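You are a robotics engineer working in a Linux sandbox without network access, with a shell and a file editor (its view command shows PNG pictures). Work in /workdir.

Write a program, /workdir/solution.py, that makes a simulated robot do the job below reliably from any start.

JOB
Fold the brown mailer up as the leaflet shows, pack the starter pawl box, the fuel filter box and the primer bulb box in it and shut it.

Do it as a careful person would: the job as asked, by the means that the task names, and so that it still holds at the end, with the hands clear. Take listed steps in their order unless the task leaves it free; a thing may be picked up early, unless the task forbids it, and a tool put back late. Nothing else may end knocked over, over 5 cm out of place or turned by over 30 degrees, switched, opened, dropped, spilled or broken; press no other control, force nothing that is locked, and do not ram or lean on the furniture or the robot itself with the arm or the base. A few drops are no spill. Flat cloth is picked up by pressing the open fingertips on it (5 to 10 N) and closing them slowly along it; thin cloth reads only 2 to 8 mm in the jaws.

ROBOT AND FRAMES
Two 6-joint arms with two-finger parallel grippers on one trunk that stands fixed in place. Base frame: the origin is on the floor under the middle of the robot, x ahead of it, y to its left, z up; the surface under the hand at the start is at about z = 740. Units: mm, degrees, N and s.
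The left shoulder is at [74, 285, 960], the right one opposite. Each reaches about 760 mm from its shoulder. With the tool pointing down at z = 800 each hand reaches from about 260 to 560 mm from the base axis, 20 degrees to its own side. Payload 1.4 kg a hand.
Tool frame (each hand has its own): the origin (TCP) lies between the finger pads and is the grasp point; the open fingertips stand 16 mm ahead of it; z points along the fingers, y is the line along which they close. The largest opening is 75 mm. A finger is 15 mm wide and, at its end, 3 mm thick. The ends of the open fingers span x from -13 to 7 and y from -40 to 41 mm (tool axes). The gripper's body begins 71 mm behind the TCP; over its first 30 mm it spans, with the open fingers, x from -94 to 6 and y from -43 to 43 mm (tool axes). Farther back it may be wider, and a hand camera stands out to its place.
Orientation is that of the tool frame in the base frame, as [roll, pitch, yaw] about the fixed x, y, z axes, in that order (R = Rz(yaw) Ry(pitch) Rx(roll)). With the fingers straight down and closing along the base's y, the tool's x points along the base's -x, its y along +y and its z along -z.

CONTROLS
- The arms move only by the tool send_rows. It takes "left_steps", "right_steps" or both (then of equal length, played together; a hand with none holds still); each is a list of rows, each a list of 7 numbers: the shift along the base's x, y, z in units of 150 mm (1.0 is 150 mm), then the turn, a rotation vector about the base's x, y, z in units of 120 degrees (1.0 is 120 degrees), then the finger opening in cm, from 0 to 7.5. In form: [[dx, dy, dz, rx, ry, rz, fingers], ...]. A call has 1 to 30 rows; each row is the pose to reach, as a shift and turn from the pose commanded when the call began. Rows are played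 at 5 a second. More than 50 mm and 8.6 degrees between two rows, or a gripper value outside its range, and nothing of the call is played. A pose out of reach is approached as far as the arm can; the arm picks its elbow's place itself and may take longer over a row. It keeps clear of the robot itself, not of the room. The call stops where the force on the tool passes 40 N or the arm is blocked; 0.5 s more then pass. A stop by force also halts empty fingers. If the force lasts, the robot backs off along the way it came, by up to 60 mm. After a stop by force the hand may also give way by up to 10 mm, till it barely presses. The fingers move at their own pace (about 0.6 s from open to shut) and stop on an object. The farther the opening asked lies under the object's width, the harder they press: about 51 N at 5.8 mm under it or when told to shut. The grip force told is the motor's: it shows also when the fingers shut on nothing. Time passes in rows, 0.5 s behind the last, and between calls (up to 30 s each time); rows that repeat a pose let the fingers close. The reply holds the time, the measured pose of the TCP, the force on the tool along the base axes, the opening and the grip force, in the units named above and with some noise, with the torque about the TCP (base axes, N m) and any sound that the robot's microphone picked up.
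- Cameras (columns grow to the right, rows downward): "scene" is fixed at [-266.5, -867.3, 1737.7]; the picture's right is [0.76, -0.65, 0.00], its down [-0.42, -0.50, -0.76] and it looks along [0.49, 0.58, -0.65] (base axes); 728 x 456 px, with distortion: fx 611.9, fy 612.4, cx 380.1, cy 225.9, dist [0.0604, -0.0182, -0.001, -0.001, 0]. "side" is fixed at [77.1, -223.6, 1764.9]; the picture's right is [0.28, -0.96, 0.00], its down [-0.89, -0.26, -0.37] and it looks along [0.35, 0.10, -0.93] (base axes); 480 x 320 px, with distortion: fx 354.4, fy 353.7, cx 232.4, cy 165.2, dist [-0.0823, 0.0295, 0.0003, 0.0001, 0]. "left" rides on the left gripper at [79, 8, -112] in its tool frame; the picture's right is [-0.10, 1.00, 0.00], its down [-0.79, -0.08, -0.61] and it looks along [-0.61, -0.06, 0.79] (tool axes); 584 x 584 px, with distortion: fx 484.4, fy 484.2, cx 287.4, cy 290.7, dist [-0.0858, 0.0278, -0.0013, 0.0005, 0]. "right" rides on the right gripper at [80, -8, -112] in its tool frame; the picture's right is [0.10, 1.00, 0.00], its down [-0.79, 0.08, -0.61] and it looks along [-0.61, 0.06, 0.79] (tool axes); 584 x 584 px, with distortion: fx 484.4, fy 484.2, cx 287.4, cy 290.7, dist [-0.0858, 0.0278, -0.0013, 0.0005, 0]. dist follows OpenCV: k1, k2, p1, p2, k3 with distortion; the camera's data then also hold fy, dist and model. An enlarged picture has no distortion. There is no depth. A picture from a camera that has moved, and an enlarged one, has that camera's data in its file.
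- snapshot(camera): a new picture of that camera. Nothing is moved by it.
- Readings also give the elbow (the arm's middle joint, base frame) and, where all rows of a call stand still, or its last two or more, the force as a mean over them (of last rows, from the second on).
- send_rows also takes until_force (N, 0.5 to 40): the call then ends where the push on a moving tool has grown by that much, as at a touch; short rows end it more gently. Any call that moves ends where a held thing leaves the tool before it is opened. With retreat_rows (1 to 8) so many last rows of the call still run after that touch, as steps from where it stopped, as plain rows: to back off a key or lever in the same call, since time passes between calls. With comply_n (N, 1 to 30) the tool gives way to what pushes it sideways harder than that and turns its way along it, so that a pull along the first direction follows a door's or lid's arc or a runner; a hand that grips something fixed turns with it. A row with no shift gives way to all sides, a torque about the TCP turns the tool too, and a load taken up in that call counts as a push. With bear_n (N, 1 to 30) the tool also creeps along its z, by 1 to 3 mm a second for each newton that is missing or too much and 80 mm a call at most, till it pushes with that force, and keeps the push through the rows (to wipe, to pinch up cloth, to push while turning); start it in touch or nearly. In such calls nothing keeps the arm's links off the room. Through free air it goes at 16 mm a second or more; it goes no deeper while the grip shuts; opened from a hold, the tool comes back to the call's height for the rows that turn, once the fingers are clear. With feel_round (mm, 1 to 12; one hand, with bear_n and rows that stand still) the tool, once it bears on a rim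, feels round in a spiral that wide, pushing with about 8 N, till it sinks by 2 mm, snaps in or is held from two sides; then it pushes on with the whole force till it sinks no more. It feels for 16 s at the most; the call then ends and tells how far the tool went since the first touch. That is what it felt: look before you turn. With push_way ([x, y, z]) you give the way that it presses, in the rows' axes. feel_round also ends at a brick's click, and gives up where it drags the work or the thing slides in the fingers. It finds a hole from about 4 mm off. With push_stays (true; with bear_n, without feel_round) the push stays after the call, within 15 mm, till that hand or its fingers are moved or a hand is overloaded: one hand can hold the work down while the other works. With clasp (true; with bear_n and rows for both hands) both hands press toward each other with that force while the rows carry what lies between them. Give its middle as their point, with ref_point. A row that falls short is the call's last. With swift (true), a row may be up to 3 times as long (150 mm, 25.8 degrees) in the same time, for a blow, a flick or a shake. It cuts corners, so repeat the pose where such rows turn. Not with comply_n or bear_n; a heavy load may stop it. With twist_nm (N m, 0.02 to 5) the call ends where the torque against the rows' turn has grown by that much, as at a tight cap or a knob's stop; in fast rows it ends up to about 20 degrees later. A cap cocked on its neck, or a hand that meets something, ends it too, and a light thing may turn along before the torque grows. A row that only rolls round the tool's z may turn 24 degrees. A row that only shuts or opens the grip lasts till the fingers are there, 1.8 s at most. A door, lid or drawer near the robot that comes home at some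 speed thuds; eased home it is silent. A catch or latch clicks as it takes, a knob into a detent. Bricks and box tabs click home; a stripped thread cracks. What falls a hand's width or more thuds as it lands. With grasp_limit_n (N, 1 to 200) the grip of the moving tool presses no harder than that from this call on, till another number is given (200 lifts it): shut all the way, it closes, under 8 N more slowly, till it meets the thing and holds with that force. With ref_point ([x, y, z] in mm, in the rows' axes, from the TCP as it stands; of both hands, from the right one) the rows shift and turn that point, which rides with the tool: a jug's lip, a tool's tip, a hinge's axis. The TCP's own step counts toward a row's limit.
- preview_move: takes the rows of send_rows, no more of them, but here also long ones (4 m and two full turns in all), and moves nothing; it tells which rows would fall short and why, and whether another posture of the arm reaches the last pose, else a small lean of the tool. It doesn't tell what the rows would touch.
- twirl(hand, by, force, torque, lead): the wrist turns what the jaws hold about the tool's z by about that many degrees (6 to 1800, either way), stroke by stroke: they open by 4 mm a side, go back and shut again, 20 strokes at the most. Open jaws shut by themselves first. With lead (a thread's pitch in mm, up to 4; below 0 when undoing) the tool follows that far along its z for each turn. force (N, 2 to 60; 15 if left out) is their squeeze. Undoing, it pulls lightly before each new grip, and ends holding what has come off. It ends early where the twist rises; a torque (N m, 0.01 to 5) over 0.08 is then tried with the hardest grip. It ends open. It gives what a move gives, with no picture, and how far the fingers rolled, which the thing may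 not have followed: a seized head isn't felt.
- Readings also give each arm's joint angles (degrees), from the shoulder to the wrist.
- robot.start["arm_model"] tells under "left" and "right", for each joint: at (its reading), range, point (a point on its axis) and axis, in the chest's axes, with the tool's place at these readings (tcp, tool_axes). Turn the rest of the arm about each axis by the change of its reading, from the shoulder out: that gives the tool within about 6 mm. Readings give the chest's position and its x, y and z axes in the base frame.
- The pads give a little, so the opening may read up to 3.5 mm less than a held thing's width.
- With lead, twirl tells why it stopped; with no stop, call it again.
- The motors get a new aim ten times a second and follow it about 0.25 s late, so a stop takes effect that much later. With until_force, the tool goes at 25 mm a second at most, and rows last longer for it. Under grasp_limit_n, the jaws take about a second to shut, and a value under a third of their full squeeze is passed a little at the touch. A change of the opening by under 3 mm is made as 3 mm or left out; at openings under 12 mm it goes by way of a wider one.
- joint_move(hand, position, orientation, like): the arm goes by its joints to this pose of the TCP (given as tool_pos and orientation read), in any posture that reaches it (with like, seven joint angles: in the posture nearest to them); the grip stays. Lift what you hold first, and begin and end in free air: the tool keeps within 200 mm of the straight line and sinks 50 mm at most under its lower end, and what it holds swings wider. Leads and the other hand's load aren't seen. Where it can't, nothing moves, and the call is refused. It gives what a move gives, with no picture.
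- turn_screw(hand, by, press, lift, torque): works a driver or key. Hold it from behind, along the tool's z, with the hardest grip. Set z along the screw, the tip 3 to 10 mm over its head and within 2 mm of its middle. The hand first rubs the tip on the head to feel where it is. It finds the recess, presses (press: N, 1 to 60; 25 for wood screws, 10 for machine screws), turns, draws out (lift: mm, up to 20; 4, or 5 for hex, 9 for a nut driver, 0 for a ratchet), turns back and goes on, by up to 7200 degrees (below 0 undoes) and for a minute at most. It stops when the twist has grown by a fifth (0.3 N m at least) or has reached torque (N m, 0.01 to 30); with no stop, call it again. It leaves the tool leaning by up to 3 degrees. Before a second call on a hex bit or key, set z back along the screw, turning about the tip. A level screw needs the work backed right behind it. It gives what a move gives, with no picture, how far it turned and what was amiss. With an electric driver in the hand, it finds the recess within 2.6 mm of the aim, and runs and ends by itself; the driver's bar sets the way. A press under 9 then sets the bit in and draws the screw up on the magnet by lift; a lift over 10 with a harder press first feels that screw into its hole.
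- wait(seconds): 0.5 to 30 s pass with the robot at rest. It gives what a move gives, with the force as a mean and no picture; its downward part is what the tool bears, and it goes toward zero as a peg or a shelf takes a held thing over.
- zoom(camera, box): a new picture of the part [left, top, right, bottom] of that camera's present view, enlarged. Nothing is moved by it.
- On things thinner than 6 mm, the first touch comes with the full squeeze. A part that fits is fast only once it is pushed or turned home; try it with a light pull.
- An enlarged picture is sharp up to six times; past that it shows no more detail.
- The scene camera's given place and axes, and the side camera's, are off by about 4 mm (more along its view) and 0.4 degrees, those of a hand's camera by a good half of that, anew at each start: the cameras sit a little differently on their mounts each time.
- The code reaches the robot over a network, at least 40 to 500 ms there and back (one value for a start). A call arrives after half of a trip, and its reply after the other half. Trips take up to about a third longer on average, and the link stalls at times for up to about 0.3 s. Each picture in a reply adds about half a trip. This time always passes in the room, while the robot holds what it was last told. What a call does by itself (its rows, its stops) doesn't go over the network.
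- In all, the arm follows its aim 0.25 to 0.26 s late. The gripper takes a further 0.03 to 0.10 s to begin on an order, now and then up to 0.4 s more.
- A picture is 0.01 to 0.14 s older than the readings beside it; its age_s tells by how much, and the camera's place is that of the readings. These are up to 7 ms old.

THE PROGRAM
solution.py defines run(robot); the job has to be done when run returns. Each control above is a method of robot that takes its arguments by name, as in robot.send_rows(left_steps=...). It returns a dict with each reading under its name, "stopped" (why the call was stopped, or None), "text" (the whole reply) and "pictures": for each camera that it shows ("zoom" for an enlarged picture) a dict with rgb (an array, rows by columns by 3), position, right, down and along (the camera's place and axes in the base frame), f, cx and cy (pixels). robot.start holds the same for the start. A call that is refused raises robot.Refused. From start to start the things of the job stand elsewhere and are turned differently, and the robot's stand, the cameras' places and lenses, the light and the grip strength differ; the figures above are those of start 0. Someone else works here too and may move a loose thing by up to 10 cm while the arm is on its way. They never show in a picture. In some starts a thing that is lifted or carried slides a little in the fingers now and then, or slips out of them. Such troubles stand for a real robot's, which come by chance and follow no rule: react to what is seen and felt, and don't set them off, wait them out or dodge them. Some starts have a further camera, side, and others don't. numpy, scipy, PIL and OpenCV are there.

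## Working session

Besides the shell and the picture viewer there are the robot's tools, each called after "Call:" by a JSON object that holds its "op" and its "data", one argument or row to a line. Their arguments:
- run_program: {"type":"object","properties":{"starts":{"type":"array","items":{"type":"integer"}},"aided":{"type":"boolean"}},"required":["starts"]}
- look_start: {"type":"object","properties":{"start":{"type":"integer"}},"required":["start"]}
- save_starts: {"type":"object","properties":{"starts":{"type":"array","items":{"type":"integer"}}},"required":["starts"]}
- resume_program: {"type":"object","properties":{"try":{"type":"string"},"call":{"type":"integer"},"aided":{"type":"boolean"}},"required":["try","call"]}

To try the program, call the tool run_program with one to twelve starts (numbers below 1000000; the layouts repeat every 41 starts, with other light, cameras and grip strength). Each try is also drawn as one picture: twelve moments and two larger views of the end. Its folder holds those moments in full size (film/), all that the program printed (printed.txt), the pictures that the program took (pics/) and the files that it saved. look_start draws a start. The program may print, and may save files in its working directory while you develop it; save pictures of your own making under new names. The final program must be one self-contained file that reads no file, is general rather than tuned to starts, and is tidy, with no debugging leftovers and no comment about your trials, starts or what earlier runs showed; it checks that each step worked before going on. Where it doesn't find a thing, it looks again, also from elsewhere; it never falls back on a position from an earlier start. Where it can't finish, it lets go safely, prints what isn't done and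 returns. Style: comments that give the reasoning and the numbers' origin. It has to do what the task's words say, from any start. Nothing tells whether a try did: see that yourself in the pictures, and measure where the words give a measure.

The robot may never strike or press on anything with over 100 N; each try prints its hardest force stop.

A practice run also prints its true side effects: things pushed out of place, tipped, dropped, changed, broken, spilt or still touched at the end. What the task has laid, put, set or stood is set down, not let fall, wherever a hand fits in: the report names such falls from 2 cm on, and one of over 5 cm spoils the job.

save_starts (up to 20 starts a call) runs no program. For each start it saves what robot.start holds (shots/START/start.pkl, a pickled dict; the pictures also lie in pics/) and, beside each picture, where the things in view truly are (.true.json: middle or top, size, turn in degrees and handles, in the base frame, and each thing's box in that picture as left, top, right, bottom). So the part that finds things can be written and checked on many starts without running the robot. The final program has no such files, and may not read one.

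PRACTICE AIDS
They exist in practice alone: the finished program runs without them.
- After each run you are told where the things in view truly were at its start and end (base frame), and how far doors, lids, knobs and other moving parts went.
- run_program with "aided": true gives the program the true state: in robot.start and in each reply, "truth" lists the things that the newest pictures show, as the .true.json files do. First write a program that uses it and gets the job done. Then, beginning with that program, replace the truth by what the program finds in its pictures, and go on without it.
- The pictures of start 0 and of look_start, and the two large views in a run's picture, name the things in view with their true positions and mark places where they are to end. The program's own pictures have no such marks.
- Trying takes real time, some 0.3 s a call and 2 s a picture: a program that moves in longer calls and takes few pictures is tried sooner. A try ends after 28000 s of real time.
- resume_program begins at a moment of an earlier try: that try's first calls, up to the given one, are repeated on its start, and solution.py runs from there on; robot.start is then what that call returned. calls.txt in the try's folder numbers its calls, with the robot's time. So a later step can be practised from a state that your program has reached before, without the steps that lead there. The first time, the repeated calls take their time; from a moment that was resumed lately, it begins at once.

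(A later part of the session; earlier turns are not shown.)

```bash
cd /workdir && cat src/c_card.py src/f_job.py src/fa_plan.py
```

```text
# ---------------------------------------------------------------- the mailer's shape

# Mailer frame: origin under the middle of the floor panel, u to the right, v to the back, z up. Outlines and creases
# were measured in pictures of the flat blank. Each entry: parent, a point of the crease, the way the panel extends
# from it, and its outline.
THICK = 3.0
MID = THICK / 2


def mirrored(half):
    return half + [(-u, v) for u, v in half[::-1] if u]


def panel_table():
    table = {
        "floor": (None, (0, 0), (0, 0), [(98.3, -56.6), (98.3, 56.6), (-98.3, 56.6), (-98.3, -56.6)]),
        "front": ("floor", (0, -56.5), (0, -1), mirrored([(0, -108.5), (5.3, -110), (9.2, -113.8), (10.7, -119.2), (95.1, -119.2), (95.1, -56.6)])),
        "back": ("floor", (0, 56.5), (0, 1), mirrored([(95.1, 56.6), (95.1, 119.6)])),
        "lid": ("back", (0, 119.6), (0, 1), mirrored([(87.6, 119.6), (87.6, 229.2)])),
        "tuck": ("lid", (0, 229.2), (0, 1), mirrored([(82.5, 229.2), (82.5, 264.2), (81.2, 272.2), (76.3, 279.4), (68.8, 284.1), (61.3, 285.5)])),
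    }
    for s, tag in ((1, "R"), (-1, "L")):
        def add(name, parent, crease, outline):
            points = [(s * u, v) for u, v in outline]
            table[name + tag] = (parent, (s * crease, 0), (s, 0), points if s > 0 else points[::-1])

        ear = [(95.1, 59.8), (143.3, 59.8), (146.8, 63.6), (146.8, 101.2), (122.2, 115.2), (95.1, 117.5)]
        inner = [(168.2, -53.4), (228.7, -50.7), (228.7, -40.5), (231.4, -38.6), (231.4, -20.4), (228.7, -18.6)]
        add("outer", "floor", 98.3, [(98.3, -56.8), (103.3, -57.7), (161.2, -57.7), (161.2, 57.7), (103.3, 57.7), (98.3, 56.8)])
        add("top", "outer" + tag, 161.2, [(161.2, -53.7), (168.2, -53.4), (168.2, 53.4), (161.2, 53.7)])
        add("inner", "top" + tag, 168.2, inner + [(u, -v) for u, v in inner[::-1]])
        add("backear", "back", 94.9, ear)
        add("frontear", "front", 94.9, [(u, -v) for u, v in ear[::-1]])
        add("wing", "lid", 87.0, [(87.6, 122.2), (95.3, 123.3), (105.3, 127.7), (114.5, 134.2), (123.1, 142.8), (132, 154.4),
                                  (140.8, 168.7), (140.8, 203.2), (87.6, 222.2)])
    return table


def panel_points(outline, spacing):
    """Points along a panel's border and all over it, on its middle plane."""
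    outline = np.array(outline, np.float32)
    border = [np.linspace(a, b, int(np.linalg.norm(b - a) / spacing) + 2) for a, b in zip(outline, np.roll(outline, -1, 0))]
    grid = np.mgrid[-235:235:spacing, -120:290:spacing].reshape(2, -1).T
    points = np.vstack(border + [p for p in grid if cv2.pointPolygonTest(outline, tuple(map(float, p)), False) > 0])
    return np.c_[points, np.full(len(points), MID)]


PANELS = panel_table()
PANEL_POINTS = {name: panel_points(panel[3], 8) for name, panel in PANELS.items()}
PANEL_FACES = {name: np.array([[(u, v, z) for u, v in panel[3]] for z in (0, THICK)]) for name, panel in PANELS.items()}


class Mailer:
    """Where the mailer lies and how far each crease is bent."""

    def __init__(self, x, y, yaw, angles=None):
        self.x, self.y, self.yaw = x, y, yaw
        self.angles = dict.fromkeys(PANELS, 0.0) | (angles or {})
        self.axes = turn(UP, yaw)

    def place(self):
        return np.array([self.x, self.y, self.yaw])

    def bent(self, **angles):
        return Mailer(*self.place(), self.angles | angles)

    def toward(self, goal, share):
        change = goal.place() - self.place()
        return Mailer(*(self.place() + share * np.r_[change[:2], wrap(change[2])]), self.angles)

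    def at(self, u, v, z=0.0):
        return np.array([self.x, self.y, BENCH]) + self.axes @ [u, v, z]

    def way(self, u, v, z=0.0):
        return self.axes @ [u, v, z]

    def local(self, P):
        return (np.asarray(P, float) - self.at(0, 0)) @ self.axes

    def frames(self):
        """For each panel the turn and shift that take its flat (u, v, z) to the room."""
        out = {}
        for name, (parent, crease, outward, _) in PANELS.items():
            if parent is None:
                out[name] = self.axes, self.at(0, 0)
                continue
            R, t = out[parent]
            bend = turn([outward[1], -outward[0], 0], self.angles[name])
            pivot = np.array([*crease, MID])
            out[name] = R @ bend, t + R @ (pivot - bend @ pivot)
        return out

    def points(self):
        return np.vstack([PANEL_POINTS[name] @ R.T + shift for name, (R, shift) in self.frames().items()])

    def faces(self):
        return [face for name, (R, shift) in self.frames().items() for face in PANEL_FACES[name] @ R.T + shift]


# ---------------------------------------------------------------- the job

POKE = 4.0  # the opening for pushing: nearly shut, but with no squeeze that could nip the card
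TOUCH = 5.0  # from the middle of the fingertips to the middle plane of a panel that they push


def leaning(way, degrees, camera):
    """Tool axes for a hand that leans from its fingertips toward `way`, with its camera on the side `camera`."""
    return tool_axes(-cosd(degrees) * UP - sind(degrees) * unit(way), x=camera)


class Crease:
    """A panel's crease. Places are given by how far out from it they are and how far above the parent's outer face."""

    def __init__(self, mailer, panel, aside=0.0):
        parent, point, outward, _ = PANELS[panel]
        R, shift = mailer.frames()[parent]
        self.out, self.up, self.along = R @ [*outward, 0], R[:, 2], R @ [abs(outward[1]), abs(outward[0]), 0]
        self.origin = shift + R @ [*point, 0] + aside * self.along

    def leaning(self, degrees):
        """Tool axes for a hand that leans outward, square to the crease, with its camera toward the robot."""
        return leaning(self.out, degrees, self.along * np.sign(self.along @ BACKWARD))

    def at(self, out, up):
        return self.origin + self.way(out, up)

    def way(self, out, up):
        return out * self.out + up * self.up

    def polar(self, radius, angle, behind=0.0):
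        """A point on the panel when bent by `angle`, or `behind` its middle plane on the outer side."""
        return self.at(0, MID) + self.turned(radius, behind, angle)

    def turned(self, radial, behind, angle):
        return self.way(radial * cosd(angle) + behind * sind(angle), radial * sind(angle) - behind * cosd(angle))

    def angle_at(self, P, behind=0.0):
        """How far the panel is bent when it touches P."""
        d = P - self.at(0, MID)
        out, up = d @ self.out, d @ self.up
        return wrap(np.degrees(np.arctan2(up, out) + np.arcsin(behind / max(np.hypot(out, up), 10))) - 90) + 90


def sighting(side, camera, target, over=28, way=None):
    """The step that puts a hand's camera at one point and has it see another, `over` degrees off the fingers' line.

    The fingertips show at 32 degrees, so less than that is seen whole. The camera stands on the side `way` of the hand.
    """
    sight = unit(np.subtract(target, camera))
    R = tool_axes(sight, x=-UP if way is None else way) @ turn([0, 1, 0], over)
    return Step(camera - R @ [80, 8 * side, -128], R, OPEN)


class Job:
    def __init__(self, robot):
        self.rig = Rig(robot)
        self.mailer = self.bench = None
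        self.samples, self.boxes, self.flaps = [], {}, ()
        self.station = self.stage = Mailer(405, 0, -90)

    def rest(self, name):
        """Where a hand waits: high on its own side, its camera on the place where the mailer is finished."""
        side = self.rig.arms[name].side
        return sighting(side, self.station.at(-330 * side, -50, 370), self.station.at(0, 15, 45), 25)

    def park(self, *names):
        for name in names:
            arm, rest = self.rig.arms[name], self.rest(name)
            if np.linalg.norm(arm.step.P - rest.P) > 8:
                self.travel(name, rest, pause=1)
            if arm.adrift:
                self.rig.jump(name, rest.P + 5 * UP, rest.R)

    def off_things(self, points):
        """Distance from the things on the bench that are not part of the job. The tallest, the leaflet, leans away."""
        return Chart.read(self.bench.free, points) + .25 * (points[:, 2] - BENCH)

    def room(self, name, opening):
        """A function that tells how much room (mm) the arm has at given joint angles."""
        arm, other = self.rig.arms[name], self.rig.arms[partner(name)]
        things = cKDTree(np.vstack([self.mailer.points()] + [box.points() for box in self.boxes.values()]))
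        others, sizes = map(np.concatenate, zip(*(arm_balls(other.side, q, other.gap) for q in (other.q, other.aim))))

        def room(q):
            centres, radii = arm_balls(arm.side, q + arm.model.zero, opening)
            tip = arm.model.pose(q)[0]
            centres = centres + tip - chain(arm.side, q + arm.model.zero)[0]
            if arm.holding:
                centres, radii = np.vstack([centres, tip + 22 * UP]), np.r_[radii, 45]
            apart = np.linalg.norm(centres[:, None] - others, axis=2) - sizes - 15
            free = np.min([things.query(centres)[0], centres[:, 2] - BENCH, apart.min(1), self.off_things(centres)], 0)
            return min((free - radii).min(), body_clearance(arm.side, q) + 5)
        return room

    def travel(self, name, step, pause=0):
        """Go through free air to `step`, by the shortest of a few routes that keeps clear of everything known."""
        arm = self.rig.arms[name]
        ends = self.rig.leg(name, step)
        room = self.room(name, max(end.opening for end in ends))
        first, last = (self.rig.solve(name, end.P, end.R) for end in ends)

        def detours(end):
            steps = [Step(end.P + shift, end.R, end.opening) for up in (0, 45, 100, 170)
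                     for shift in ([0, 0, up], [-60, 0, up], [0, 90 * arm.side, up], [-90, 120 * arm.side, up])]
            return [(s, q) for s in steps for q in [arm.model.joints(s.P, s.R)] if margin(q) > 0]

        def least(a, b, enough=20.0):
            """The least room on a leg; near the route's ends no more is asked than they have themselves."""
            count = int(np.degrees(abs(b - a).max()) / 4) + 2
            return min(min(room(q), enough) - min(enough, *(r + 1.5 * np.degrees(abs(q - end).max()) for r, end in tight))
                       for q in np.linspace(a, b, count))

        tight = [(room(q), q) for q in (first, last)]
        starts, goals = ([(s, q, least(q, end)) for s, q in detours(e)] for e, end in zip(ends, (first, last)))
        routes = sorted(((a, b) for a in starts for b in goals), key=lambda r: np.abs(np.diff([first, r[0][1], r[1][1], last], axis=0)).max(1).sum()
                        + 1e-4 * np.linalg.norm([r[0][0].P - ends[0].P, r[1][0].P - ends[1].P]))
        best = -np.inf, [ends[1]]
        for a, b in routes:
            score = min(a[2], b[2])
            if score > best[0]:
                score = min(score, least(a[1], b[1]))
                best = max(best, (score, [s for s, end in zip((a[0], b[0]), ends) if any(s.P != end.P)] + [ends[1]]), key=lambda r: r[0])
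            if best[0] > -2:
                break
        self.log('travel', name, best[0], len(best[1]), [r for r, q in tight])
        return self.rig.move(**{name: best[1]}, by_joints=True, speed=40, pause=pause)

    def hand_view(self, name):
        arm, other = self.rig.arms[name], self.rig.arms[partner(name)]
        view = View(self.rig.robot.snapshot(camera=name)["pictures"][name])
        view.hide_own_fingers(*arm.read_pose, arm.gap)
        view.stance = Stance(arm, view)
        self.place_camera(view)
        view.hide_balls(*arm_balls(other.side, other.q, other.gap))
        return view

    def place_camera(self, view):
        view.C, view.R = view.stance.camera(self.rig.arms[view.stance.name].model)

    def overview(self, rings):
        """Pictures of the bench from high above, each arm swinging round its shoulder."""
        views = []
        for outward, radius, height, pitch in rings:
            steps = {}
            for name, arm in self.rig.arms.items():
                out = heading(outward * arm.side)
                steps[name] = Step(mount_point(arm.side) * [1, 1, 0] + radius * out + (BENCH + height) * UP, leaning(-out, pitch, -out), OPEN)
                if arm.step is None:
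                    self.rig.jump(name, steps[name].P + 5 * UP, steps[name].R)
            self.rig.move(**steps, by_joints=True, speed=40, pause=2)
            views += [self.hand_view(name) for name in HANDS]
        return views

    def learn_from(self, views):
        """Keep those pictures of the flat blank whose outline fits, as samples for the calibration."""
        for view in views:
            fit = camera_over_blank(view, self.mailer)
            if fit is None and (view.kind == CARD).mean() > .04:
                place, _ = fit_shape([self.card_evidence(view)], lambda x: Mailer(*x), self.mailer.place(), [40, 40, 6], (32, 16, 8))
                fit = camera_over_blank(view, Mailer(*place))
            if fit is not None:
                self.samples.append(Sample(view, fit))

    def card_evidence(self, view):
        """Brown counts as card only in front of the bare bench: the wall and the leaflet's pictures are brown too."""
        card = view.kind == CARD
        if self.bench is not None:
            pixels = np.mgrid[4:card.shape[0]:8, 4:card.shape[1]:8][::-1].transpose(1, 2, 0)
            behind = view.on_level(pixels.reshape(-1, 2), BENCH).reshape(*pixels.shape[:2], 3)
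            bare = (Chart.read(self.bench.inland, behind) > 10) & (Chart.read(self.bench.free, behind) > 5)
            card &= cv2.resize(bare.astype(np.uint8), card.shape[::-1]) > 0
        return Evidence(view, card, view.kind == TEAL)

    def look_round(self):
        views = self.overview([(60, 220, 240, 0), (45, 290, 330, 22), (-12, 290, 330, 22), (10, 220, 240, 0), (-35, 220, 240, 0)])
        self.rig.move(**{name: self.rest(name) for name in HANDS}, by_joints=True, speed=40, pause=2)
        return views + [self.hand_view(name) for name in HANDS]

    def take_stock(self):
        """Find the blank, the boxes and the free bench, and calibrate the arms on the blank."""
        views = self.look_round()
        scene = View(self.rig.robot.snapshot(camera="scene")["pictures"]["scene"])
        blank = find_blank([scene]) or find_blank(views + [scene])
        if blank is None:
            raise Trouble("the flat mailer was not found")
        self.mailer, self.samples = blank, []
        self.learn_from(views)
        for last in (False, True):
            self.fit_arms(6 if last else 1)
            for view in views:
                self.place_camera(view)
            self.boxes = {key: box for key in PARTS for box in [find_box(views, key)] if box}
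            self.bench = Bench(views, [scene], [self.mailer, *self.boxes.values()])
            if not last:
                self.survey()
        for key in PARTS.keys() - self.boxes.keys():
            self.seek_box(key)

    def fit_arms(self, least):
        """Calibrate, leaving out pictures whose outline was matched falsely; true ones miss by 1 to 3 spreads."""
        for _ in range(3):
            if min(sum(s.stance.name == name for s in self.samples) for name in HANDS) < least:
                break
            self.mailer, misfit = calibrate(self.rig.arms, self.samples, self.mailer, (10, 10, 2))
            self.log('calibrated', self.mailer.place(), len(misfit), misfit.max())
            if misfit.max() < 6:
                return
            self.samples = [s for s, e in zip(self.samples, misfit) if e < max(6, misfit.max() / 5)]
        raise Trouble("the arms could not be calibrated on the blank")

    def survey_poses(self, name, count):
        """Hand poses that look at the flat blank and differ as much as can be in their joint angles."""
        arm, m, room = self.rig.arms[name], self.mailer, self.room(name, OPEN)
        random = np.random.default_rng(0)
        found = []
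        for _ in range(4000):
            P = m.at(random.uniform(-200, 200), random.uniform(-150, 230), random.uniform(55, 150))
            heading = np.radians(random.uniform(-120, 120) - 30 * arm.side)
            R = tool_axes([random.uniform(-.2, 1), -arm.side * random.uniform(-.3, 1.3), -1], x=[-np.cos(heading), -np.sin(heading), 0])
            camera, sight = P + R @ [80, 0, -128], R @ [-.61, 0, .79]
            body = P + np.array([[-94, 43, -87], [-94, -43, -87], [105, 0, -128], [-44, 0, -200]]) @ R.T
            if sight[2] > -.7 or body[:, 0].min() < 200 or body[:, 2].min() < BENCH + 80 or np.linalg.norm((body - m.at(0, 0))[:, :2], axis=1).max() > 300:
                continue
            seen = ((np.c_[BORDER, np.zeros(len(BORDER))][::20] - m.local(camera)) @ m.axes.T) @ np.stack([R @ [-.79, 0, -.61], R[:, 1], sight], 1)
            seen = seen[:, :2] / seen[:, 2:]
            seen = seen[(seen[:, 0] > -.55) & (seen[:, 0] < -.08) & (abs(seen[:, 1]) < .55)]
            q = arm.model.joints(P, R)
            if len(seen) >= 22 and seen.std(0).min() > .09 and margin(q) > 5 and (P[1] - m.y) * arm.side > -80 and room(q) > 25:
                found.append((q, Step(P, R, OPEN)))
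            if len(found) == 80:
                break
        joints = np.array([q for q, _ in found]) / np.radians([20, 20, 25, 30, 25, 70])
        chosen = [int(np.linalg.norm(joints - joints.mean(0), axis=1).argmin())]
        while len(chosen) < min(count, len(found)):
            chosen.append(int(np.linalg.norm(joints[:, None] - joints[chosen], axis=2).min(1).argmax()))
        return [found[i][1] for i in sorted(chosen, key=lambda i: joints[i, 5])]

    def survey(self):
        """Look at the flat blank from many hand poses, to learn from it where the hands truly are."""
        for name in HANDS:
            for step in self.survey_poses(name, 7):
                self.travel(name, step, pause=1)
                self.learn_from([self.hand_view(name)])
            self.park(name)

    def ease(self, name, poses):
        """How easily an arm takes these poses: the least of its joints' margins (degrees) and of its room from the body (mm)."""
        arm, least = self.rig.arms[name], 90.0
        for P, R in poses:
            q = arm.model.joints(P, R)
            if margin(q) <= 0:
                return margin(q)
            least = min(least, margin(q), body_clearance(arm.side, q) - 5)
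        return least

    def observe(self, *flaps, hands=HANDS):
        """Look at the mailer with the parked hands, and fit its place and the angles of the named flaps."""
        evidence = [self.card_evidence(self.hand_view(name)) for name in hands]
        self.mailer = fit_mailer(evidence, self.mailer, flaps)
        return self.mailer.angles

    # ------------------------------------------------------------ where the work is done

    def route(self, start, goal):
        """Stages for sliding the mailer to `goal`, bowed aside where something is in the way, and by how much room is still short."""
        low = start.points()
        low = start.local(low[low[:, 2] < BENCH + 70][::5])
        ends = [m.at(0, 46) for m in (start, goal)]  # the flat blank fits a circle of 250 mm round this point
        count = int(max(3, abs(wrap(goal.yaw - start.yaw)) / 6, np.linalg.norm(ends[1] - ends[0]) / 20))
        best = np.inf, None
        for size, way in [(0, 0)] + [(size, way) for size in (30, 60, 100) for way in range(0, 360, 45)]:
            if size / 10 > best[0]:
                break
            stages, short = [], 0
            for f in np.linspace(0, 1, count + 1):
                yaw = start.toward(goal, f).yaw
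                middle = (1 - f) * ends[0] + f * ends[1] + size * np.sin(np.pi * f) * heading(way)
                m = Mailer(*(middle - 46 * heading(yaw + 90))[:2], yaw, start.angles)
                room = Chart.read(self.bench.free, m.at(0, 0) + low @ m.axes.T).min()
                short = max(short, min(30, 150 * f) - room, 70 - Chart.read(self.bench.inland, middle))
                stages.append(m)
            best = min(best, (short + size / 10, stages), key=lambda b: b[0])
        return best[1], best[0]

    def plan(self):
        """Choose where the walls are raised and where the mailer is finished, and mark the bench that this needs.

        The fingers must stand upright on the bench to lift a flap's edge, and reach no farther than x = 450 that way.
        So the front and back walls are raised with the blank lying across, each on one hand's side, and the rest is done
        with its front toward the robot.
        """
        def zone(m, u, front, back):
            return np.array([m.at(-u, front), m.at(u, front), m.at(u, back), m.at(-u, back)])

        def overhang(points):
            return max(0, 20 - Chart.read(self.bench.inland, np.array(points)).min())

        def station_cost(m):
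            crowded = max(0, 30 - self.bench.free[Chart.draw([zone(m, 330, -130, 130)])].min())
            return (abs(m.x - 405) + abs(m.y) / 2 + 3 * abs(m.yaw + 90)
                    + 5 * (overhang([m.at(u, v) for u, v in ((-250, 0), (250, 0), (-98, -45), (98, -45))]) + crowded))

        def stage_cost(m):
            crowded = max(0, 30 - self.bench.free[Chart.draw([zone(m, 90, -220, 390)])].min())
            short = self.route(self.mailer, m)[1] + self.route(m.bent(front=84, back=78), self.station)[1]
            return (abs(m.x - 370) / 2 + abs(abs(m.y) - 30) / 2 + abs(wrap(m.yaw - self.mailer.yaw))
                    + 5 * (overhang([m.at(0, v) + [x, 0, 0] for x in (-10, 70) for v in (-140, 305)]) + crowded + short))

        self.station = min((Mailer(x, y, yaw) for x in (395, 405, 420) for y in range(-60, 61, 20) for yaw in range(-102, -77, 4)), key=station_cost)
        self.stage = min((Mailer(x, s * y, 90 + 83 * s) for s in (1, -1) for x in (345, 370, 395) for y in (0, 30, 60)), key=stage_cost)
        slides = self.route(self.mailer, self.stage)[0] + self.route(self.stage.bent(front=84, back=78), self.station)[0]
        self.needed = Chart.distance(Chart.draw([face for m in slides for face in m.faces()]
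                                                + [zone(self.stage, 130, -250, 420), zone(self.station, 290, -140, 130)]))
        self.log('plan', self.station.place(), station_cost(self.station), self.stage.place(), stage_cost(self.stage))

    # ------------------------------------------------------------ sliding the flat blank

    def drag(self, stages):
        """Press both hands on the flat blank and slide it through the stages, as far as one hold allows.

        The fingertips grip the card better than the card grips the bench.
        """
        rig = self.rig
        spots = np.mgrid[-200:201:25, -100:275:25].reshape(2, -1).T
        on_card = [any(cv2.pointPolygonTest(np.float32(panel[3]), tuple(map(float, p)), False) >= 0 for panel in PANELS.values()) for p in spots]
        spots = spots[on_card & (cKDTree(BORDER).query(spots)[0] > 18)]
        tracks = np.array([[m.at(u, v, THICK) for m in stages] for u, v in spots])
        axes = {name: leaning([-.5, arm.side, 0], 18, BACKWARD) for name, arm in rig.arms.items()}
        left, right = (np.array([[self.ease(name, [(P + 15 * BACKWARD, axes[name]), (P + 40 * UP, axes[name])]) > 10 for P in track] for track in tracks])
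                       & (Chart.read(self.bench.inland, tracks) > 15) for name in HANDS)
        apart = tracks[:, None] - tracks
        counts = np.cumprod(left[:, None] & right & (apart[..., 1] > 150), axis=2).sum(2)
        off_middle = np.linalg.norm((tracks[:, None] + tracks).mean(2) / 2 - [370, 0, BENCH], axis=2)
        merit = 1000 * counts - abs(np.linalg.norm(apart[:, :, 0], axis=2) - 250) - off_middle
        pair = np.unravel_index(merit.argmax(), merit.shape)
        count = counts[pair]
        if count < 2:
            raise Trouble("the blank is out of reach")
        ways = {name: tracks[k, :count] for name, k in zip(HANDS, pair)}
        for name in HANDS:
            self.travel(name, Step(ways[name][0] + 40 * UP, axes[name], POKE))
        rig.move(**{name: [Step(way[0]), Step(way[0], push=-7 * UP)] for name, way in ways.items()}, speed=12, pause=1)
        self.note(f'drag {spots[list(pair)].tolist()} {count}/{len(stages)}', *HANDS)
        rig.move(**{name: [Step(b, push=3.5 * unit(b - a + 1e-3) - 7 * UP) for a, b in zip(way, way[1:])] for name, way in ways.items()}, speed=12, pause=1)
        self.note('dragged', *HANDS)
        self.mailer = stages[count - 1]
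        rig.move(**{name: [Step(way[-1]), Step(way[-1] + 50 * UP)] for name, way in ways.items()})

    def lay_across(self):
        for _ in range(6):
            m = self.mailer
            if np.hypot(m.x - self.stage.x, m.y - self.stage.y) < 30 and self.wall_ease(m) > 12:
                return
            self.clear_boxes()
            self.drag(self.route(m, self.stage)[0])
            self.park(*HANDS)
            self.observe()
        raise Trouble("the blank did not follow the fingers")
```

```bash
cd /workdir && cat src/g_fold.py
```

```text
    # ------------------------------------------------------------ basic moves on the card

    def approach(self, name, P, R, opening, height=60.0, finger=0):
        """Come over P through free air and down to just above it."""
        self.travel(name, Step(P + height * UP, R, opening, finger=finger))
        self.rig.move(**{name: Step(P + 10 * UP, finger=finger)})
        self.rig.settle(name)

    def hold(self, name, P, R, push, opening=POKE, height=90.0):
        """Come down on P and keep pressing there, so that the mailer stays put."""
        self.approach(name, P, R, opening, height)
        self.rig.move(**{name: [Step(P), Step(P, push=push)]}, speed=12, pause=1)

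    def crack(self, name, crease, radius, top, squeeze, lift):
        """Bend a flat flap up by friction, so that it keeps a gap to the bench. Tells the angle it got to.

        One finger stands on the bench and presses its pad against the flap's cut edge. The pad must be nearly
        upright to meet the 3 mm edge at its foot; a lean of 4 degrees just keeps the other finger off the card.
        """
        rig, arm = self.rig, self.rig.arms[name]
        R = crease.leaning(4)
        outer = np.sign(R[:, 1] @ crease.out)
        self.approach(name, crease.at(radius + 12, 0), R, 70, 40, outer)
        rig.move(**{name: [Step(crease.at(radius + 12, 0), push=-3 * UP, finger=outer),
                           Step(crease.at(radius, 0), push=crease.way(-squeeze, -4), finger=outer)]}, speed=8, pause=1)
        self.note('edge', name)
        best = 0.0
        for angle in np.arange(5, top + 25, 5):
            rig.move(**{name: Step(crease.polar(radius, angle, 1), push=crease.turned(-squeeze, -lift * min(1, .17 + angle / 15), angle), finger=outer)}, speed=10)
            P, R = arm.pose()
            tip = P + outer * arm.gap / 2 * R[:, 1]
            reached, held = crease.angle_at(tip, 1), np.linalg.norm(tip - crease.at(0, MID)) > radius - 14
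            self.note(f'crack {angle} {reached:.0f} r{np.linalg.norm(tip - crease.at(0, MID)):.1f}', name)
            best = max(best, reached) if held else best
            if reached > top or not held:
                break
        if held:
            rig.move(**{name: [Step(crease.polar(radius, reached, 1), finger=outer), Step(crease.polar(radius + 20, reached), finger=outer)]})
        else:
            rig.move(**{name: [Step(tip + 25 * UP, finger=outer), Step(crease.at(radius + 12, (tip - crease.origin) @ UP + 30), finger=outer)]})
        return best

    def get_under(self, name, crease, radius, depth, top, squeeze, lift, flat):
        """Bring the shut fingertips `depth` under a flap; if it lies `flat` on the bench, bend it up first."""
        rig = self.rig
        for attempt in range(4):
            if (flat or attempt) and self.crack(name, crease, radius, top, squeeze, lift) < top - 6 and attempt % 2 == 0:
                continue
            self.travel(name, Step(crease.at(radius + 24, 50), crease.leaning(52), 0))
            rig.move(**{name: Step(crease.at(radius + 17, 12))})
            rig.move(**{name: Step(crease.at(radius + 15, 2), push=-1.5 * UP)}, speed=10)
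            self.note('down', name)
            height = (rig.arms[name].pose()[0] - crease.origin) @ UP + .5
            rig.move(**{name: [Step(crease.at(radius + 13, height)), Step(crease.at(radius - depth, height), push=crease.way(-2, 0))]}, speed=10)
            self.note('under', name)
            if rig.miss(name) @ crease.out < depth - 3:
                return
            rig.move(**{name: [Step(crease.at(radius + 15, 3)), Step(crease.at(radius + 20, 40))]})
        raise Trouble("a flap could not be lifted off the bench")

    def sweep(self, name, crease, path, moment, most=14.0):
        """Push a panel round its crease. `path` lists radius, angle and tool axes.

        The arm is soft, so each step is sent with the force that the last one turned out to need.
        """
        rig, arm = self.rig, self.rig.arms[name]
        for radius, angle, R in path:
            normal = crease.turned(0, -1, angle)
            rig.move(**{name: Step(crease.polar(radius, angle, TOUCH), R, push=moment / radius * normal)}, speed=14)
            lag = -rig.miss(name) @ normal
            self.note(f'sweep {radius:.0f} {angle:.0f} M{moment:.0f} lag {lag:.1f} at {crease.angle_at(arm.pose()[0], TOUCH):.0f}', name)
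            moment = np.clip(moment + .7 * lag / arm.give(normal) * radius, 0, most * radius)
        return crease.angle_at(arm.pose()[0], TOUCH)

    # ------------------------------------------------------------ the front and back walls

    def wall_creases(self, m, front=28, back=50):
        """For the blank lying across: the hand on the front wall's side, the other, and the two walls' creases.

        They are taken a little aside, away from the robot; that also misses the front wall's thumb notch.
        """
        far = np.sign(m.way(1, 0)[0])
        return (*(HANDS if m.way(0, -1)[1] > 0 else HANDS[::-1]), Crease(m, "front", front * far), Crease(m, "back", back * far))

    def behind_front(self, crease):
        """The pose that holds the floor down while the front wall is raised, leaning out of the wall's way."""
        return crease.at(-72, 5), turn(crease.out * np.sign(crease.out[1]), 10) @ leaning(-crease.out, 45, BACKWARD)

    def wall_ease(self, m):
        near, far, c, b = self.wall_creases(m)
        return min(self.ease(near, [(c.at(5, 30), c.leaning(4)), (c.at(87, 50), c.leaning(52)), (c.polar(48, 150), c.leaning(70)), (c.at(-36, 95), c.leaning(15))]),
                   self.ease(far, [self.behind_front(c), (b.polar(195, 35), b.leaning(4)), (b.at(253, 50), b.leaning(52)), (b.polar(48, 150), b.leaning(70))]))

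    def easing_off(self, crease, angle):
        """The steps that let an overbent wall come back."""
        return [Step(crease.polar(48, a, TOUCH), push=crease.turned(0, -f, a))
                for a, f in ((145, 5), (120, 3), (95, 1), (70, 0)) if a < angle] + [Step(crease.at(110, 60))]

    def raise_front(self):
        rig, m = self.rig, self.mailer
        near, far, c, _ = self.wall_creases(m)
        self.hold(far, *self.behind_front(c), c.way(5.5, -20))
        self.get_under(near, c, 63, 15, 26, 14.5, 6, m.angles["front"] < 14)
        rig.move(**{near: Step(c.polar(48, 18, TOUCH), push=c.turned(-4, -4, 18))}, speed=10)
        self.sweep(near, c, [(48, a, c.leaning(np.interp(a, [60, 130], [52, 70]))) for a in (35, 50, 68, 86, 104, 122, 134)], 220)
        rig.move(**{near: self.easing_off(c, 134)}, speed=14)
        rig.move(**{far: [Step(c.at(-72, 5)), Step(c.at(-76, 55)), Step(c.at(-150, 100))]})
        m.angles["front"] = 62

    def raise_back(self):
        """Lift the lid by its far edge, then slide down it to the back wall, which the lid alone would not bend far enough."""
        rig, m = self.rig, self.mailer
        near, far, c, b = self.wall_creases(m)
        self.hold(near, c.at(-36, 5), c.leaning(15), c.way(-2, -18))
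        self.get_under(far, b, 229, 26, 26, 6, 2, m.angles["back"] < 8)
        path = (203, 8), (203, 18), (203, 30), (200, 45), (195, 60), (180, 75), (140, 85), (100, 90), (70, 95), (48, 100), (48, 112), (48, 124), (48, 135)
        self.sweep(far, b, [(r, a, b.leaning(np.interp(a, [90, 130], [52, 70]))) for r, a in path], 200)
        rig.move(**{far: self.easing_off(b, 135)}, speed=14)
        self.lift_off(near)
        m.angles.update(back=65, lid=-3)

    def squeeze_walls(self):
        """Overbend both walls against each other, so that they stay nearly upright and the mailer stays put."""
        rig, m = self.rig, self.mailer
        near, far, c, b = self.wall_creases(m, 20, 20)
        creases = {near: c, far: b}
        for name, crease in creases.items():
            self.travel(name, Step(crease.at(90, 45), crease.leaning(55), 0))
        rig.move(**{name: Step(crease.polar(48, 42, 12)) for name, crease in creases.items()})
        for angle, force in ((70, 1), (85, 2), (100, 3), (115, 4), (130, 5), (142, 8), (150, 13)):
            rig.move(**{name: Step(k.polar(48, angle, TOUCH), k.leaning(np.interp(angle, [70, 130], [55, 70])), push=k.turned(0, -force, angle))
                        for name, k in creases.items()}, speed=12)
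        rig.wait(15)
        self.note('squeezed', *HANDS)
        rig.move(**{name: self.easing_off(crease, 150) for name, crease in creases.items()}, speed=14)
        m.angles.update({wall + "ear" + tag: -12 for wall in ("front", "back") for tag in "RL"}, front=88, back=87)

    def pinch_pose(self, mailer, aside, camera):
        """Fingertips astride the standing front wall, 28 mm down from its top."""
        crease = Crease(mailer, "front", aside)
        angle = mailer.angles["front"]
        return crease.polar(35, angle), leaning(crease.out, 90 - angle, camera * crease.along)

    def carry(self, stages):
        """Take the mailer by its front wall and slide it through the stages, as far as one hold allows."""
        rig = self.rig

        def merit(choice):
            name, eases = choice[0], []
            for stage in stages:
                P, R = self.pinch_pose(stage, *choice[1:])
                ease = self.ease(name, [(P, R), (P + 60 * UP, R)])
                if ease < 6 or stage.way(0, -1)[1] * rig.arms[name].side < -.75:
                    break
                eases.append(ease)
            return len(eases), min(eases, default=0)

        choice = max(((name, aside, camera) for name in HANDS for aside in (-45, 45) for camera in (-1, 1)), key=merit)
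        name, count = choice[0], merit(choice)[0]
        if count < 2:
            raise Trouble("the front wall is out of reach")
        poses = [self.pinch_pose(stage, *choice[1:]) for stage in stages[:count]]
        P, R = poses[0]
        self.travel(name, Step(P + 50 * UP, R, 40))
        rig.move(**{name: Step(P)})
        rig.settle(name)
        rig.move(**{name: Step(opening=0)}, grasp_limit_n=25, pause=4)
        self.note(f'pinched {choice} {count}/{len(stages)}', name)
        rig.move(**{name: [Step(P + 3 * UP, R) for P, R in poses]}, speed=18)
        rig.settle(name)
        self.note('carried', name)
        self.mailer = stages[count - 1]
        rig.move(**{name: Step(opening=30)}, pause=1)
        rig.move(**{name: Step(poses[-1][0] + 60 * UP)})
        self.park(name)

    def lift_off(self, name):
        P = self.rig.arms[name].step.P
        self.rig.move(**{name: [Step(P), Step(P + 100 * UP)]})

    def let_go(self, name, opening=OPEN):
        step = self.rig.arms[name].step
        self.rig.move(**{name: [Step(step.P), Step(opening=opening), Step(), Step(), Step(step.P - 70 * step.R[:, 2])]})

    def hold_wall(self, name, low=False):
        """Hold the mailer by its front wall, near the hand's own end; that also stands the wall upright.

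        A low hand leans far out and leaves the room over the mailer to the other one.
        """
        rig, m, s = self.rig, self.mailer, -self.rig.arms[name].side
        aside, up, lean, force = (56, 44, 40, 9) if low else (65, 32, 15, 15)
        P, R = m.at(s * aside, -56.5, up), leaning(m.way(s, 0), lean, m.way(s, 0))
        astride = P + m.way(0, -up * cosd(m.angles["front"]))
        self.travel(name, Step(astride - 60 * R[:, 2], R, 30 if low else 44))
        rig.move(**{name: [Step(astride), Step(P)]})
        rig.move(**{name: Step(opening=0)}, grasp_limit_n=50, pause=3)
        self.note(f'pinched {rig.arms[name].gap}', name)
        if not .8 < rig.arms[name].gap < 5:
            raise Trouble("the front wall was not where it had been seen")
        rig.move(**{name: Step(push=-force * UP)}, speed=14)
        self.note('holding', name)
        m.angles["front"] = 90
        m.x, m.y = m.at(0, rig.miss(name) @ m.way(0, 1))[:2]

    def side_axes(self, name, lean, forward):
        """Tool axes that lean out to the hand's own side of the mailer, turned by `forward` toward its front."""
        m, s = self.mailer, -self.rig.arms[name].side
        return leaning(m.way(s * cosd(forward), -sind(forward)), lean, m.way(-s * sind(forward), -cosd(forward)))

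    def fold_ear(self, name, wall):
        """Push an ear round until it nearly lies against its wall; it springs back to about a right angle."""
        rig, m = self.rig, self.mailer
        ear = wall + "ear" + ("R" if name == "right" else "L")
        crease = Crease(m, ear, 73 if wall == "back" else -84)
        lean, forward = (50, [10, 20, 55]) if wall == "back" else (40, [0, 5, 10])
        path = [Step(crease.polar(38, a, 8), self.side_axes(name, lean, np.interp(a, [0, 70, 165], forward)), push=crease.turned(0, -f, a))
                for a, f in ((-25, 0), (-5, 1), (15, 2), (35, 3), (60, 2.5), (85, 2), (110, 1.6), (135, 1.6), (158, 1.8))]
        start = crease.at(38, -32) + 6 * UP
        self.travel(name, Step(start + 45 * crease.out + 15 * UP, path[0].R, 0))
        rig.move(**{name: Step(start)})
        self.note('start', name)
        for step in path:
            rig.move(**{name: step}, speed=12)
            self.note(f'{ear} {crease.angle_at(rig.arms[name].pose()[0], 8):.0f}', name)
        rig.wait(3)
        rig.move(**{name: [Step(crease.polar(40, 140, 8)), Step(crease.polar(40, 130, 8) + 55 * UP), Step(m.at(-rig.arms[name].side * 170, -20, 110))]})
        m.angles[ear] = 86

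    def stand_back(self, name):
        """Folding its ears has tipped the back wall. Push it upright from behind; its worn crease keeps it there."""
        rig, m, s = self.rig, self.mailer, -self.rig.arms[name].side
        crease, behind = Crease(m, "back", s * 83), m.at(s * 83, 100, 28)
        self.travel(name, Step(behind + m.way(s * 60, 0, 25), self.side_axes(name, 55, 0), 0))
        rig.move(**{name: [Step(behind), Step(crease.polar(38, 65, 8))]})
        self.note('behind', name)
        rig.move(**{name: Step(crease.polar(38, 89, 8), push=crease.turned(0, -1.5, 90))}, speed=10, pause=2)
        self.note('stood', name)
        rig.move(**{name: [Step(crease.polar(38, 60, 8)), Step(behind + m.way(s * 60, -10, 25))]})
        m.angles["back"] = 86

    def roll_pose(self, name, out, up, lean, opening, push):
        """The step that has the finger nearer to the mailer at a place by the side crease, 24 mm before its middle."""
        crease = Crease(self.mailer, "outer" + TAGS[name], -24)
        R = crease.leaning(lean) @ turn([0, 1, 0], -22)
        return Step(crease.at(out, up), R, opening, crease.way(*push), -np.sign(R[:, 1] @ crease.out))

    def raise_side(self, name):
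        """The holding hand tilts the mailer, so that a finger gets under the side flap and can push it up.

        A crease is soft once it has given way, and takes all further bending. Pushed square to the flap, the creases give
        in the right order, from the floor outward; lifted by its edge, the flap would buckle at the wrong one.
        """
        rig, m, other = self.rig, self.mailer, partner(name)
        holding, before, out = rig.arms[other].step, rig.miss(other), m.way(-rig.arms[name].side, 0)
        self.travel(name, self.roll_pose(name, 165, 45, 48, 0, (0, 0)))
        tilted = Step(holding.P + 15 * UP, turn(cross(out, UP), 5) @ holding.R)
        rig.move(**{other: [Step(holding.P), tilted], name: self.roll_pose(name, 150, 8, 48, 0, (0, 0))}, speed=10)
        rig.settle(name)
        self.note('tipped', name, other)
        rig.move(**{name: self.roll_pose(name, 107, 8, 48, 0, (0, 0))}, speed=12)
        self.note('under', name, other)
        rig.move(**{other: [Step(holding.P, holding.R, push=1.5 * out), holding], name: self.roll_pose(name, 107, 8, 48, 0, (-2, 1))}, speed=10)
        self.note('down', name, other)
        m.x, m.y = (m.at(0, 0) + rig.miss(other) - before)[:2]
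        for out, up, opening in ((104, 22, 0), (96, 46, 12), (80, 70, 40)):
            rig.move(**{name: self.roll_pose(name, out, up, 48, opening, (-1.5, 1.3))})
            self.note(f'in {out}', name)

    def roll_side(self, name):
        """One finger leads the inner wall over the ears and down, while the other keeps the outer wall upright.

        The way in from the side also suits a flap that has sprung back to a hook.
        """
        rig = self.rig
        if self.mailer.angles["outer" + TAGS[name]] < 34:
            self.raise_side(name)
        else:
            self.travel(name, self.roll_pose(name, 135, 62, 48, 30, (0, 0)))
            rig.move(**{name: self.roll_pose(name, 95, 68, 48, 45, (0, 0))})
        for out, up, opening, force in ((52, 86, 65, 1), (5, 99, OPEN, 1.5), (-16, 104, OPEN, 2.5)):
            rig.move(**{name: self.roll_pose(name, out, up, 48, opening, (-force, 0))})
            self.note(f'in {out}', name)
        for angle, lean, inward in ((130, 48, 0), (150, 42, 1), (180, 30, 2), (205, 15, 2), (230, 3, 2), (255, 0, 1)):
            strip = min(180, angle)  # the strip is 7 mm wide, and the finger goes 40 mm beyond it
            out, up = 7 * cosd(strip) + 40 * cosd(angle) + 2 * sind(angle), 64.5 + 7 * sind(strip) + 40 * sind(angle) - 2 * cosd(angle)
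            opening = min(OPEN, (3 - out) / cosd(lean)) if angle > 140 else OPEN
            rig.move(**{name: self.roll_pose(name, out, up, lean, opening, (-3 * sind(angle) - inward, 3 * cosd(angle)))}, speed=12)
            self.note(f'roll {angle}', name)

    def lock_side(self, name):
        """Pinch the double wall, so that its tabs come over their slots, and drive them in.

        The tabs drag on the floor, so the first pinch is low down and hard. Then the squeeze is eased until the pads can
        slide, and as they slide down they draw the inner wall with them. A press on the top seats the tabs fully.
        """
        rig, arm, crease = self.rig, self.rig.arms[name], Crease(self.mailer, "outer" + TAGS[name], -24)
        rig.move(**{name: Step(crease.at(-13, 17), opening=32)}, speed=10)
        self.note('low', name)
        for squeeze in (11, 16, 16):
            rig.move(**{name: Step(crease.at(-4, 19), opening=0)}, grasp_limit_n=200, pause=3)
            self.note(f'hard G{rig.reply[name + "_grip_force"]} o{arm.gap}', name)
            if not 6 < arm.gap < 14:
                raise Trouble("the side wall is not between the fingers")
            rig.wait(6)
            rig.move(**{name: Step(opening=0)}, grasp_limit_n=squeeze, pause=3)
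            rig.move(**{name: Step(crease.at(-4, 11), push=-(9 + squeeze) * UP)}, speed=12, pause=1)
            self.note(f'slid G{rig.reply[name + "_grip_force"]}', name)
            P = arm.pose()[0]
            rig.move(**{name: [Step(P), Step(opening=15), Step(), Step(P + 10 * UP)]})
            if self.clicked():
                break
        top = P + (BENCH + 66 - P[2]) * UP + 12 * crease.along - 2 * crease.out
        rig.move(**{name: [Step(opening=24), Step(P + (BENCH + 82 - P[2]) * UP), Step(top + 16 * UP, opening=0), Step()]})
        self.note('above', name)
        rig.move(**{name: [Step(top), Step(top, push=-17 * UP)]}, speed=10, pause=1)
        self.note('pressed', name)
        rig.move(**{name: [Step(top), Step(top + 40 * UP)]})
        self.mailer.angles.update({flap + TAGS[name]: 90 for flap in ("outer", "top", "inner", "frontear", "backear")})

    def clicked(self):
        return any("click" in line for line in self.rig.heard)
```

```bash
cd /workdir && cat src/h_lid.py src/k_run.py
```

```text
    # ------------------------------------------------------------ the lid

    def crimp(self, name, crease, R, path, gap):
        """Lead a flap round with one fingertip while the other finger stays behind the lid, then squeeze to `gap`.

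        `path` lists the flap's angle and the force it takes there.
        """
        rig, radius = self.rig, 44
        for angle, force in path:
            rig.move(**{name: Step(crease.polar(radius, angle, 3), R, radius * sind(max(angle, 90)) + 11, crease.turned(0, -force, angle),
                                   np.sign(R[:, 1] @ crease.up))}, speed=14)
            self.note(f'push {angle}', name)
        rig.move(**{name: Step(crease.at(-radius, gap / 2), opening=gap)}, grasp_limit_n=45, pause=4)
        self.note(f'crimped', name)

    def fold_wing(self, name):
        """Pushed from behind, the lid would give way before the wing; so the first bend is made by turning a pinch."""
        rig, m, s = self.rig, self.mailer, -self.rig.arms[name].side
        wing = "wing" + ("R" if name == "right" else "L")
        crease, R = Crease(m, wing, 178), leaning(m.way(s, 0), 68, m.way(s, 0))

        def pinched(angle, radius=16, **options):
            return Step(crease.polar(radius, angle), turn(cross(crease.out, crease.up), angle) @ R, **options)

        self.travel(name, pinched(0, 70, opening=50))
        rig.move(**{name: pinched(0)})
        rig.move(**{name: Step(opening=0)}, grasp_limit_n=30, pause=3)
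        self.note('pinched', name)
        for angle in (35, 70, 100, 75, 50):
            rig.move(**{name: pinched(angle)}, speed=20)
            self.note(f'turn {angle}', name)
        rig.move(**{name: [Step(opening=30), Step(), pinched(50, 72)]})
        self.note('released', name)
        crease = Crease(m, wing, 174)
        rig.move(**{name: Step(crease.at(72, 22), R, 55, finger=np.sign(R[:, 1] @ crease.up))})
        self.crimp(name, crease, R, ((30, 0), (55, 1), (80, 2), (105, 2), (125, 2), (142, 1.5)), 14)
        rig.move(**{name: Step(crease.at(-44, 33), opening=OPEN)}, pause=1)
        self.note('opened', name)
        rig.move(**{name: Step(crease.at(-44, 33) - 100 * R[:, 2])})
        m.angles[wing] = 90


    def tuck_crease(self, lid, aside=0.0):
        m = self.mailer
        return Crease(Mailer(m.x, m.y, m.yaw, m.angles | {"lid": lid, "back": 90}), "tuck", aside)

    def lid_axes(self, name, angle, lean=28):
        """Tool axes with the jaws along v, turned by `angle` from upright as the lid turns, and leaning a little aside."""
        m, s = self.mailer, -self.rig.arms[name].side
        return turn(m.way(1, 0), angle) @ leaning(m.way(s, 0), lean, m.way(s, 0))

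    def fold_tuck(self, name):
        rig, m = self.rig, self.mailer

        def crease(lid):
            return self.tuck_crease(lid, -30 * rig.arms[name].side)

        R, other = self.lid_axes(name, 0, 42), "left" if name == "right" else "right"
        held = rig.arms[other].pose()[0]
        self.travel(name, Step(crease(-2).polar(30, 0) - 55 * R[:, 2], R, 50))
        rig.move(**{name: Step(crease(-2).polar(30, 0))})
        rig.settle(name)
        rig.move(**{name: Step(opening=0)}, grasp_limit_n=50, pause=3)
        self.note('pinched', name)
        for angle, lid, bend, back in ((15, 0, 2, 0), (30, 0, 2.5, 0), (50, -3, 2, .7), (70, -11, 1.8, 2), (83, -24, 1.7, 3), (65, -10, .3, 0), (53, -3, 0, 0)):
            pull = crease(lid).way(0, -bend - back)
            rig.move(**{name: Step(crease(lid).polar(30, angle - lid), self.lid_axes(name, angle, 42), push=pull, moment=m.way(bend * 110, 0)),
                        other: Step(push=-(9 + back) * UP - pull)}, speed=18)
            self.note(f'turn {angle}', name, other)
        m.x, m.y = m.at(0, (rig.arms[other].pose()[0] - held) @ m.way(0, 1))[:2]
        rig.move(**{name: [Step(opening=30), Step(), Step(crease(-3).polar(80, 56))]})
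        m.angles["tuck"] = 55
        self.note('released', name)

    def hook(self, name, lid, tuck, radius, hand, bend, shut):
        """The step that has one fingertip on the tuck and the other on the lid. `bend` and `shut` are the creases' moments."""
        crease, R = self.tuck_crease(lid), self.lid_axes(name, hand)
        front = np.sign(R[:, 1] @ crease.up)
        across, tip = front * R[:, 1], crease.polar(radius, tuck, MID)
        gap = (tip - crease.at(0, 0)) @ crease.up / (across @ crease.up)
        lever = 110 + (tip - gap * across - crease.origin) @ crease.out
        on_tuck = crease.turned(0, -bend / radius, tuck)
        on_lid = max(0, shut - bend * (1 + 110 * cosd(tuck) / radius)) / lever * crease.up if shut else np.zeros(3)
        return Step(tip - 6 * R[:, 0], R, min(OPEN, gap) if shut else OPEN, on_tuck + on_lid, front, cross(gap / 2 * across, on_tuck - on_lid))

    def catch_tuck(self, name):
        rig, crease, R = self.rig, self.tuck_crease(0), self.lid_axes(name, 0)
        rig.move(**{name: Step(crease.at(48, 28), R, OPEN, finger=np.sign(R[:, 1] @ crease.up))})
        for lid, tuck, bend in ((-3.5, 54, 10), (1, 68, 70), (4, 82, 125), (4, 96, 170), (1, 110, 195)):
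            rig.move(**{name: self.hook(name, lid, tuck, 43, 0, bend, 0)}, speed=14)
            self.note(f'push {tuck}', name)
        rig.move(**{name: self.hook(name, 5, 116, 44, 0, 195, 110)}, speed=14, grasp_limit_n=200, pause=1)
        self.note('hooked', name)

    def close_lid(self, name):
        rig, m = self.rig, self.mailer
        steps = [self.hook(name, lid, tuck, radius, hand, 170, shut) for lid, tuck, radius, hand, shut in (
            (14, 114, 43, 0, 280), (24, 114, 42, 0, 370), (34, 114, 41, 0, 380), (45, 114, 39, 4, 360), (56, 114, 38, 14, 330), (67, 114, 35, 23, 300), (76, 112, 32, 28, 280))]
        crease = Crease(m, "lid")
        upper = -np.sign(self.lid_axes(name, 0)[:, 1] @ crease.up)
        for lid, hand, gap in ((78, 14, 54), (80, 0, 62), (82, -8, 75)):
            R = self.lid_axes(name, hand)
            steps.append(Step(crease.polar(66, lid, MID) - 6 * R[:, 0], R, gap, crease.turned(0, -4, lid), upper))
        rig.lead(name, steps, speed=14)
        for force in (6, 14):
            rig.move(**{name: Step(crease.polar(66, 90, MID) - 6 * R[:, 0], push=-force * UP, finger=upper)}, speed=12)
            self.note(f'press {force}', name)
        self.lift_off(name)


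    # ------------------------------------------------------------ the leaflet's steps, each begun from what is seen

    def expect(self, flap, least, most=180):
        if not least <= self.mailer.angles[flap] <= most:
            raise Trouble(f"the {flap} flap stands at {self.mailer.angles[flap]:.0f} degrees")

    def look(self):
        self.park(*HANDS)
        return self.observe(*self.flaps)

    def prepare(self):
        self.take_stock()
        self.plan()

    def stand_walls(self):
        self.flaps = "front", "back", "lid"
        if self.mailer.angles["front"] < 20:
            self.lay_across()
        elif self.wall_ease(self.mailer) < 4:
            self.carry(self.route(self.mailer, self.stage)[0])
            self.look()
        for wall, action in (("front", self.raise_front), ("back", self.raise_back)):
            if self.mailer.angles[wall] < 50:
                action()
                self.look()
                self.expect(wall, 50)
        self.squeeze_walls()
        self.look()
        self.expect("front", 68)
        self.expect("back", 68)

    def bring_round(self):
        for _ in range(5):
            off = self.station.place() - self.mailer.place()
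            if np.hypot(*off[:2]) < 16 and abs(wrap(off[2])) < 4:
                return
            self.carry(self.route(self.mailer, self.station)[0])
            self.look()
        raise Trouble("the mailer could not be turned to the robot")

    def fold_ears(self, name):
        ears = {wall: wall + "ear" + TAGS[name] for wall in ("back", "front")}
        self.flaps = "front", "back", "lid", *ears.values()
        self.bring_round()
        self.hold_wall(partner(name))
        for wall, ear in ears.items():
            if self.mailer.angles[ear] < 60:
                self.fold_ear(name, wall)
        self.park(name)
        self.let_go(partner(name), 40)
        self.look()
        for ear in ears.values():
            self.expect(ear, 50)

    def fold_side(self, name):
        other, (outer, top, inner) = partner(name), (part + TAGS[name] for part in ("outer", "top", "inner"))
        self.flaps = "front", "back", "lid", outer, top, inner
        self.bring_round()
        self.hold_wall(other)
        if self.mailer.angles[outer] < 80:
            self.rig.heard.clear()
        if self.mailer.angles["outer" + TAGS[other]] < 80:
            self.stand_back(name)
        self.roll_side(name)
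        self.lock_side(name)
        self.park(name)
        self.let_go(other, 40)
        self.look()
        self.expect(outer, 80)
        if not self.clicked():
            raise Trouble("the tabs have not clicked")
        self.mailer.angles.update({outer: 90, top: 90, inner: 90})

    def fill(self, key):
        self.flaps = "back", "lid"
        self.bring_round()
        self.pack(key)

    def bend_wing(self, name):
        wing = "wing" + TAGS[name]
        self.flaps = "lid", wing
        self.bring_round()
        self.hold_wall(partner(name))
        self.fold_wing(name)
        self.park(name)
        self.let_go(partner(name), 40)
        self.look()
        self.expect(wing, 75)

    def shut(self):
        self.flaps = "back", "lid", "tuck"
        self.bring_round()
        self.hold_wall("right", True)
        self.fold_tuck("left")
        self.catch_tuck("left")
        self.let_go("right", 30)
        self.park("right")
        self.close_lid("left")
        self.look()
        self.expect("lid", 80)

    def withdraw(self, name):
        """Let go of the card and draw the hand back along its fingers, or upward where it cannot go that way."""
        arm = self.rig.arms[name]
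        P, R = arm.pose()
        ways = [P - far * R[:, 2] + rise * UP for rise in (0, 40) for far in (70, 40)] + [P + 50 * UP]
        out = max(ways, key=lambda way: min(self.ease(name, [(way, R)]), 3))
        self.rig.move(**{name: [Step(P, R), Step(opening=min(OPEN, arm.gap + 22 * (arm.gap > .8))), Step(), Step(), Step(out)]})

    def recover(self):
        """After a mishap: put a held box back, get both hands clear, the higher one first, and see how things stand."""
        if self.bench is None:
            return
        for name, arm in sorted(self.rig.arms.items(), key=lambda item: -item[1].pose()[0][2]):
            if arm.holding and self.still_holds(name):
                self.rig.move(**{name: Step(arm.step.P * [1, 1, 0] + (BENCH + 90) * UP)})
                self.set_down(name, *arm.holding[1:])
            elif np.linalg.norm(arm.step.P - self.rest(name).P) > 30:
                self.withdraw(name)
        self.look()

    def stages(self):
        return [("finding the mailer and the boxes", self.prepare),
                ("raising the front and back walls", self.stand_walls),
                *((f"folding in the {name} ears", partial(self.fold_ears, name)) for name in HANDS),
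                *((f"folding the {name} side wall", partial(self.fold_side, name)) for name in HANDS[::-1]),
                *((f"packing the {key}", partial(self.fill, key)) for key in PARTS),
                *((f"bending the lid's {name} wing", partial(self.bend_wing, name)) for name in HANDS[::-1]),
                ("shutting the lid", self.shut)]

    def attempt(self, what, stage, tries=4):
        for k in range(tries):
            try:
                if k:
                    self.recover()
                stage()
                return True
            except Trouble as trouble:
                print(f"While {what}: {trouble}.")
        return False


def run(robot):
    job = Job(robot)
    stages = job.stages()
    for k, (what, stage) in enumerate(stages):
        if not job.attempt(what, stage):
            job.attempt("letting go", job.recover, 2)
            print("Not done:", "; ".join(what for what, _ in stages[k:]))
            return
    print("The mailer is folded, packed and shut.")
```

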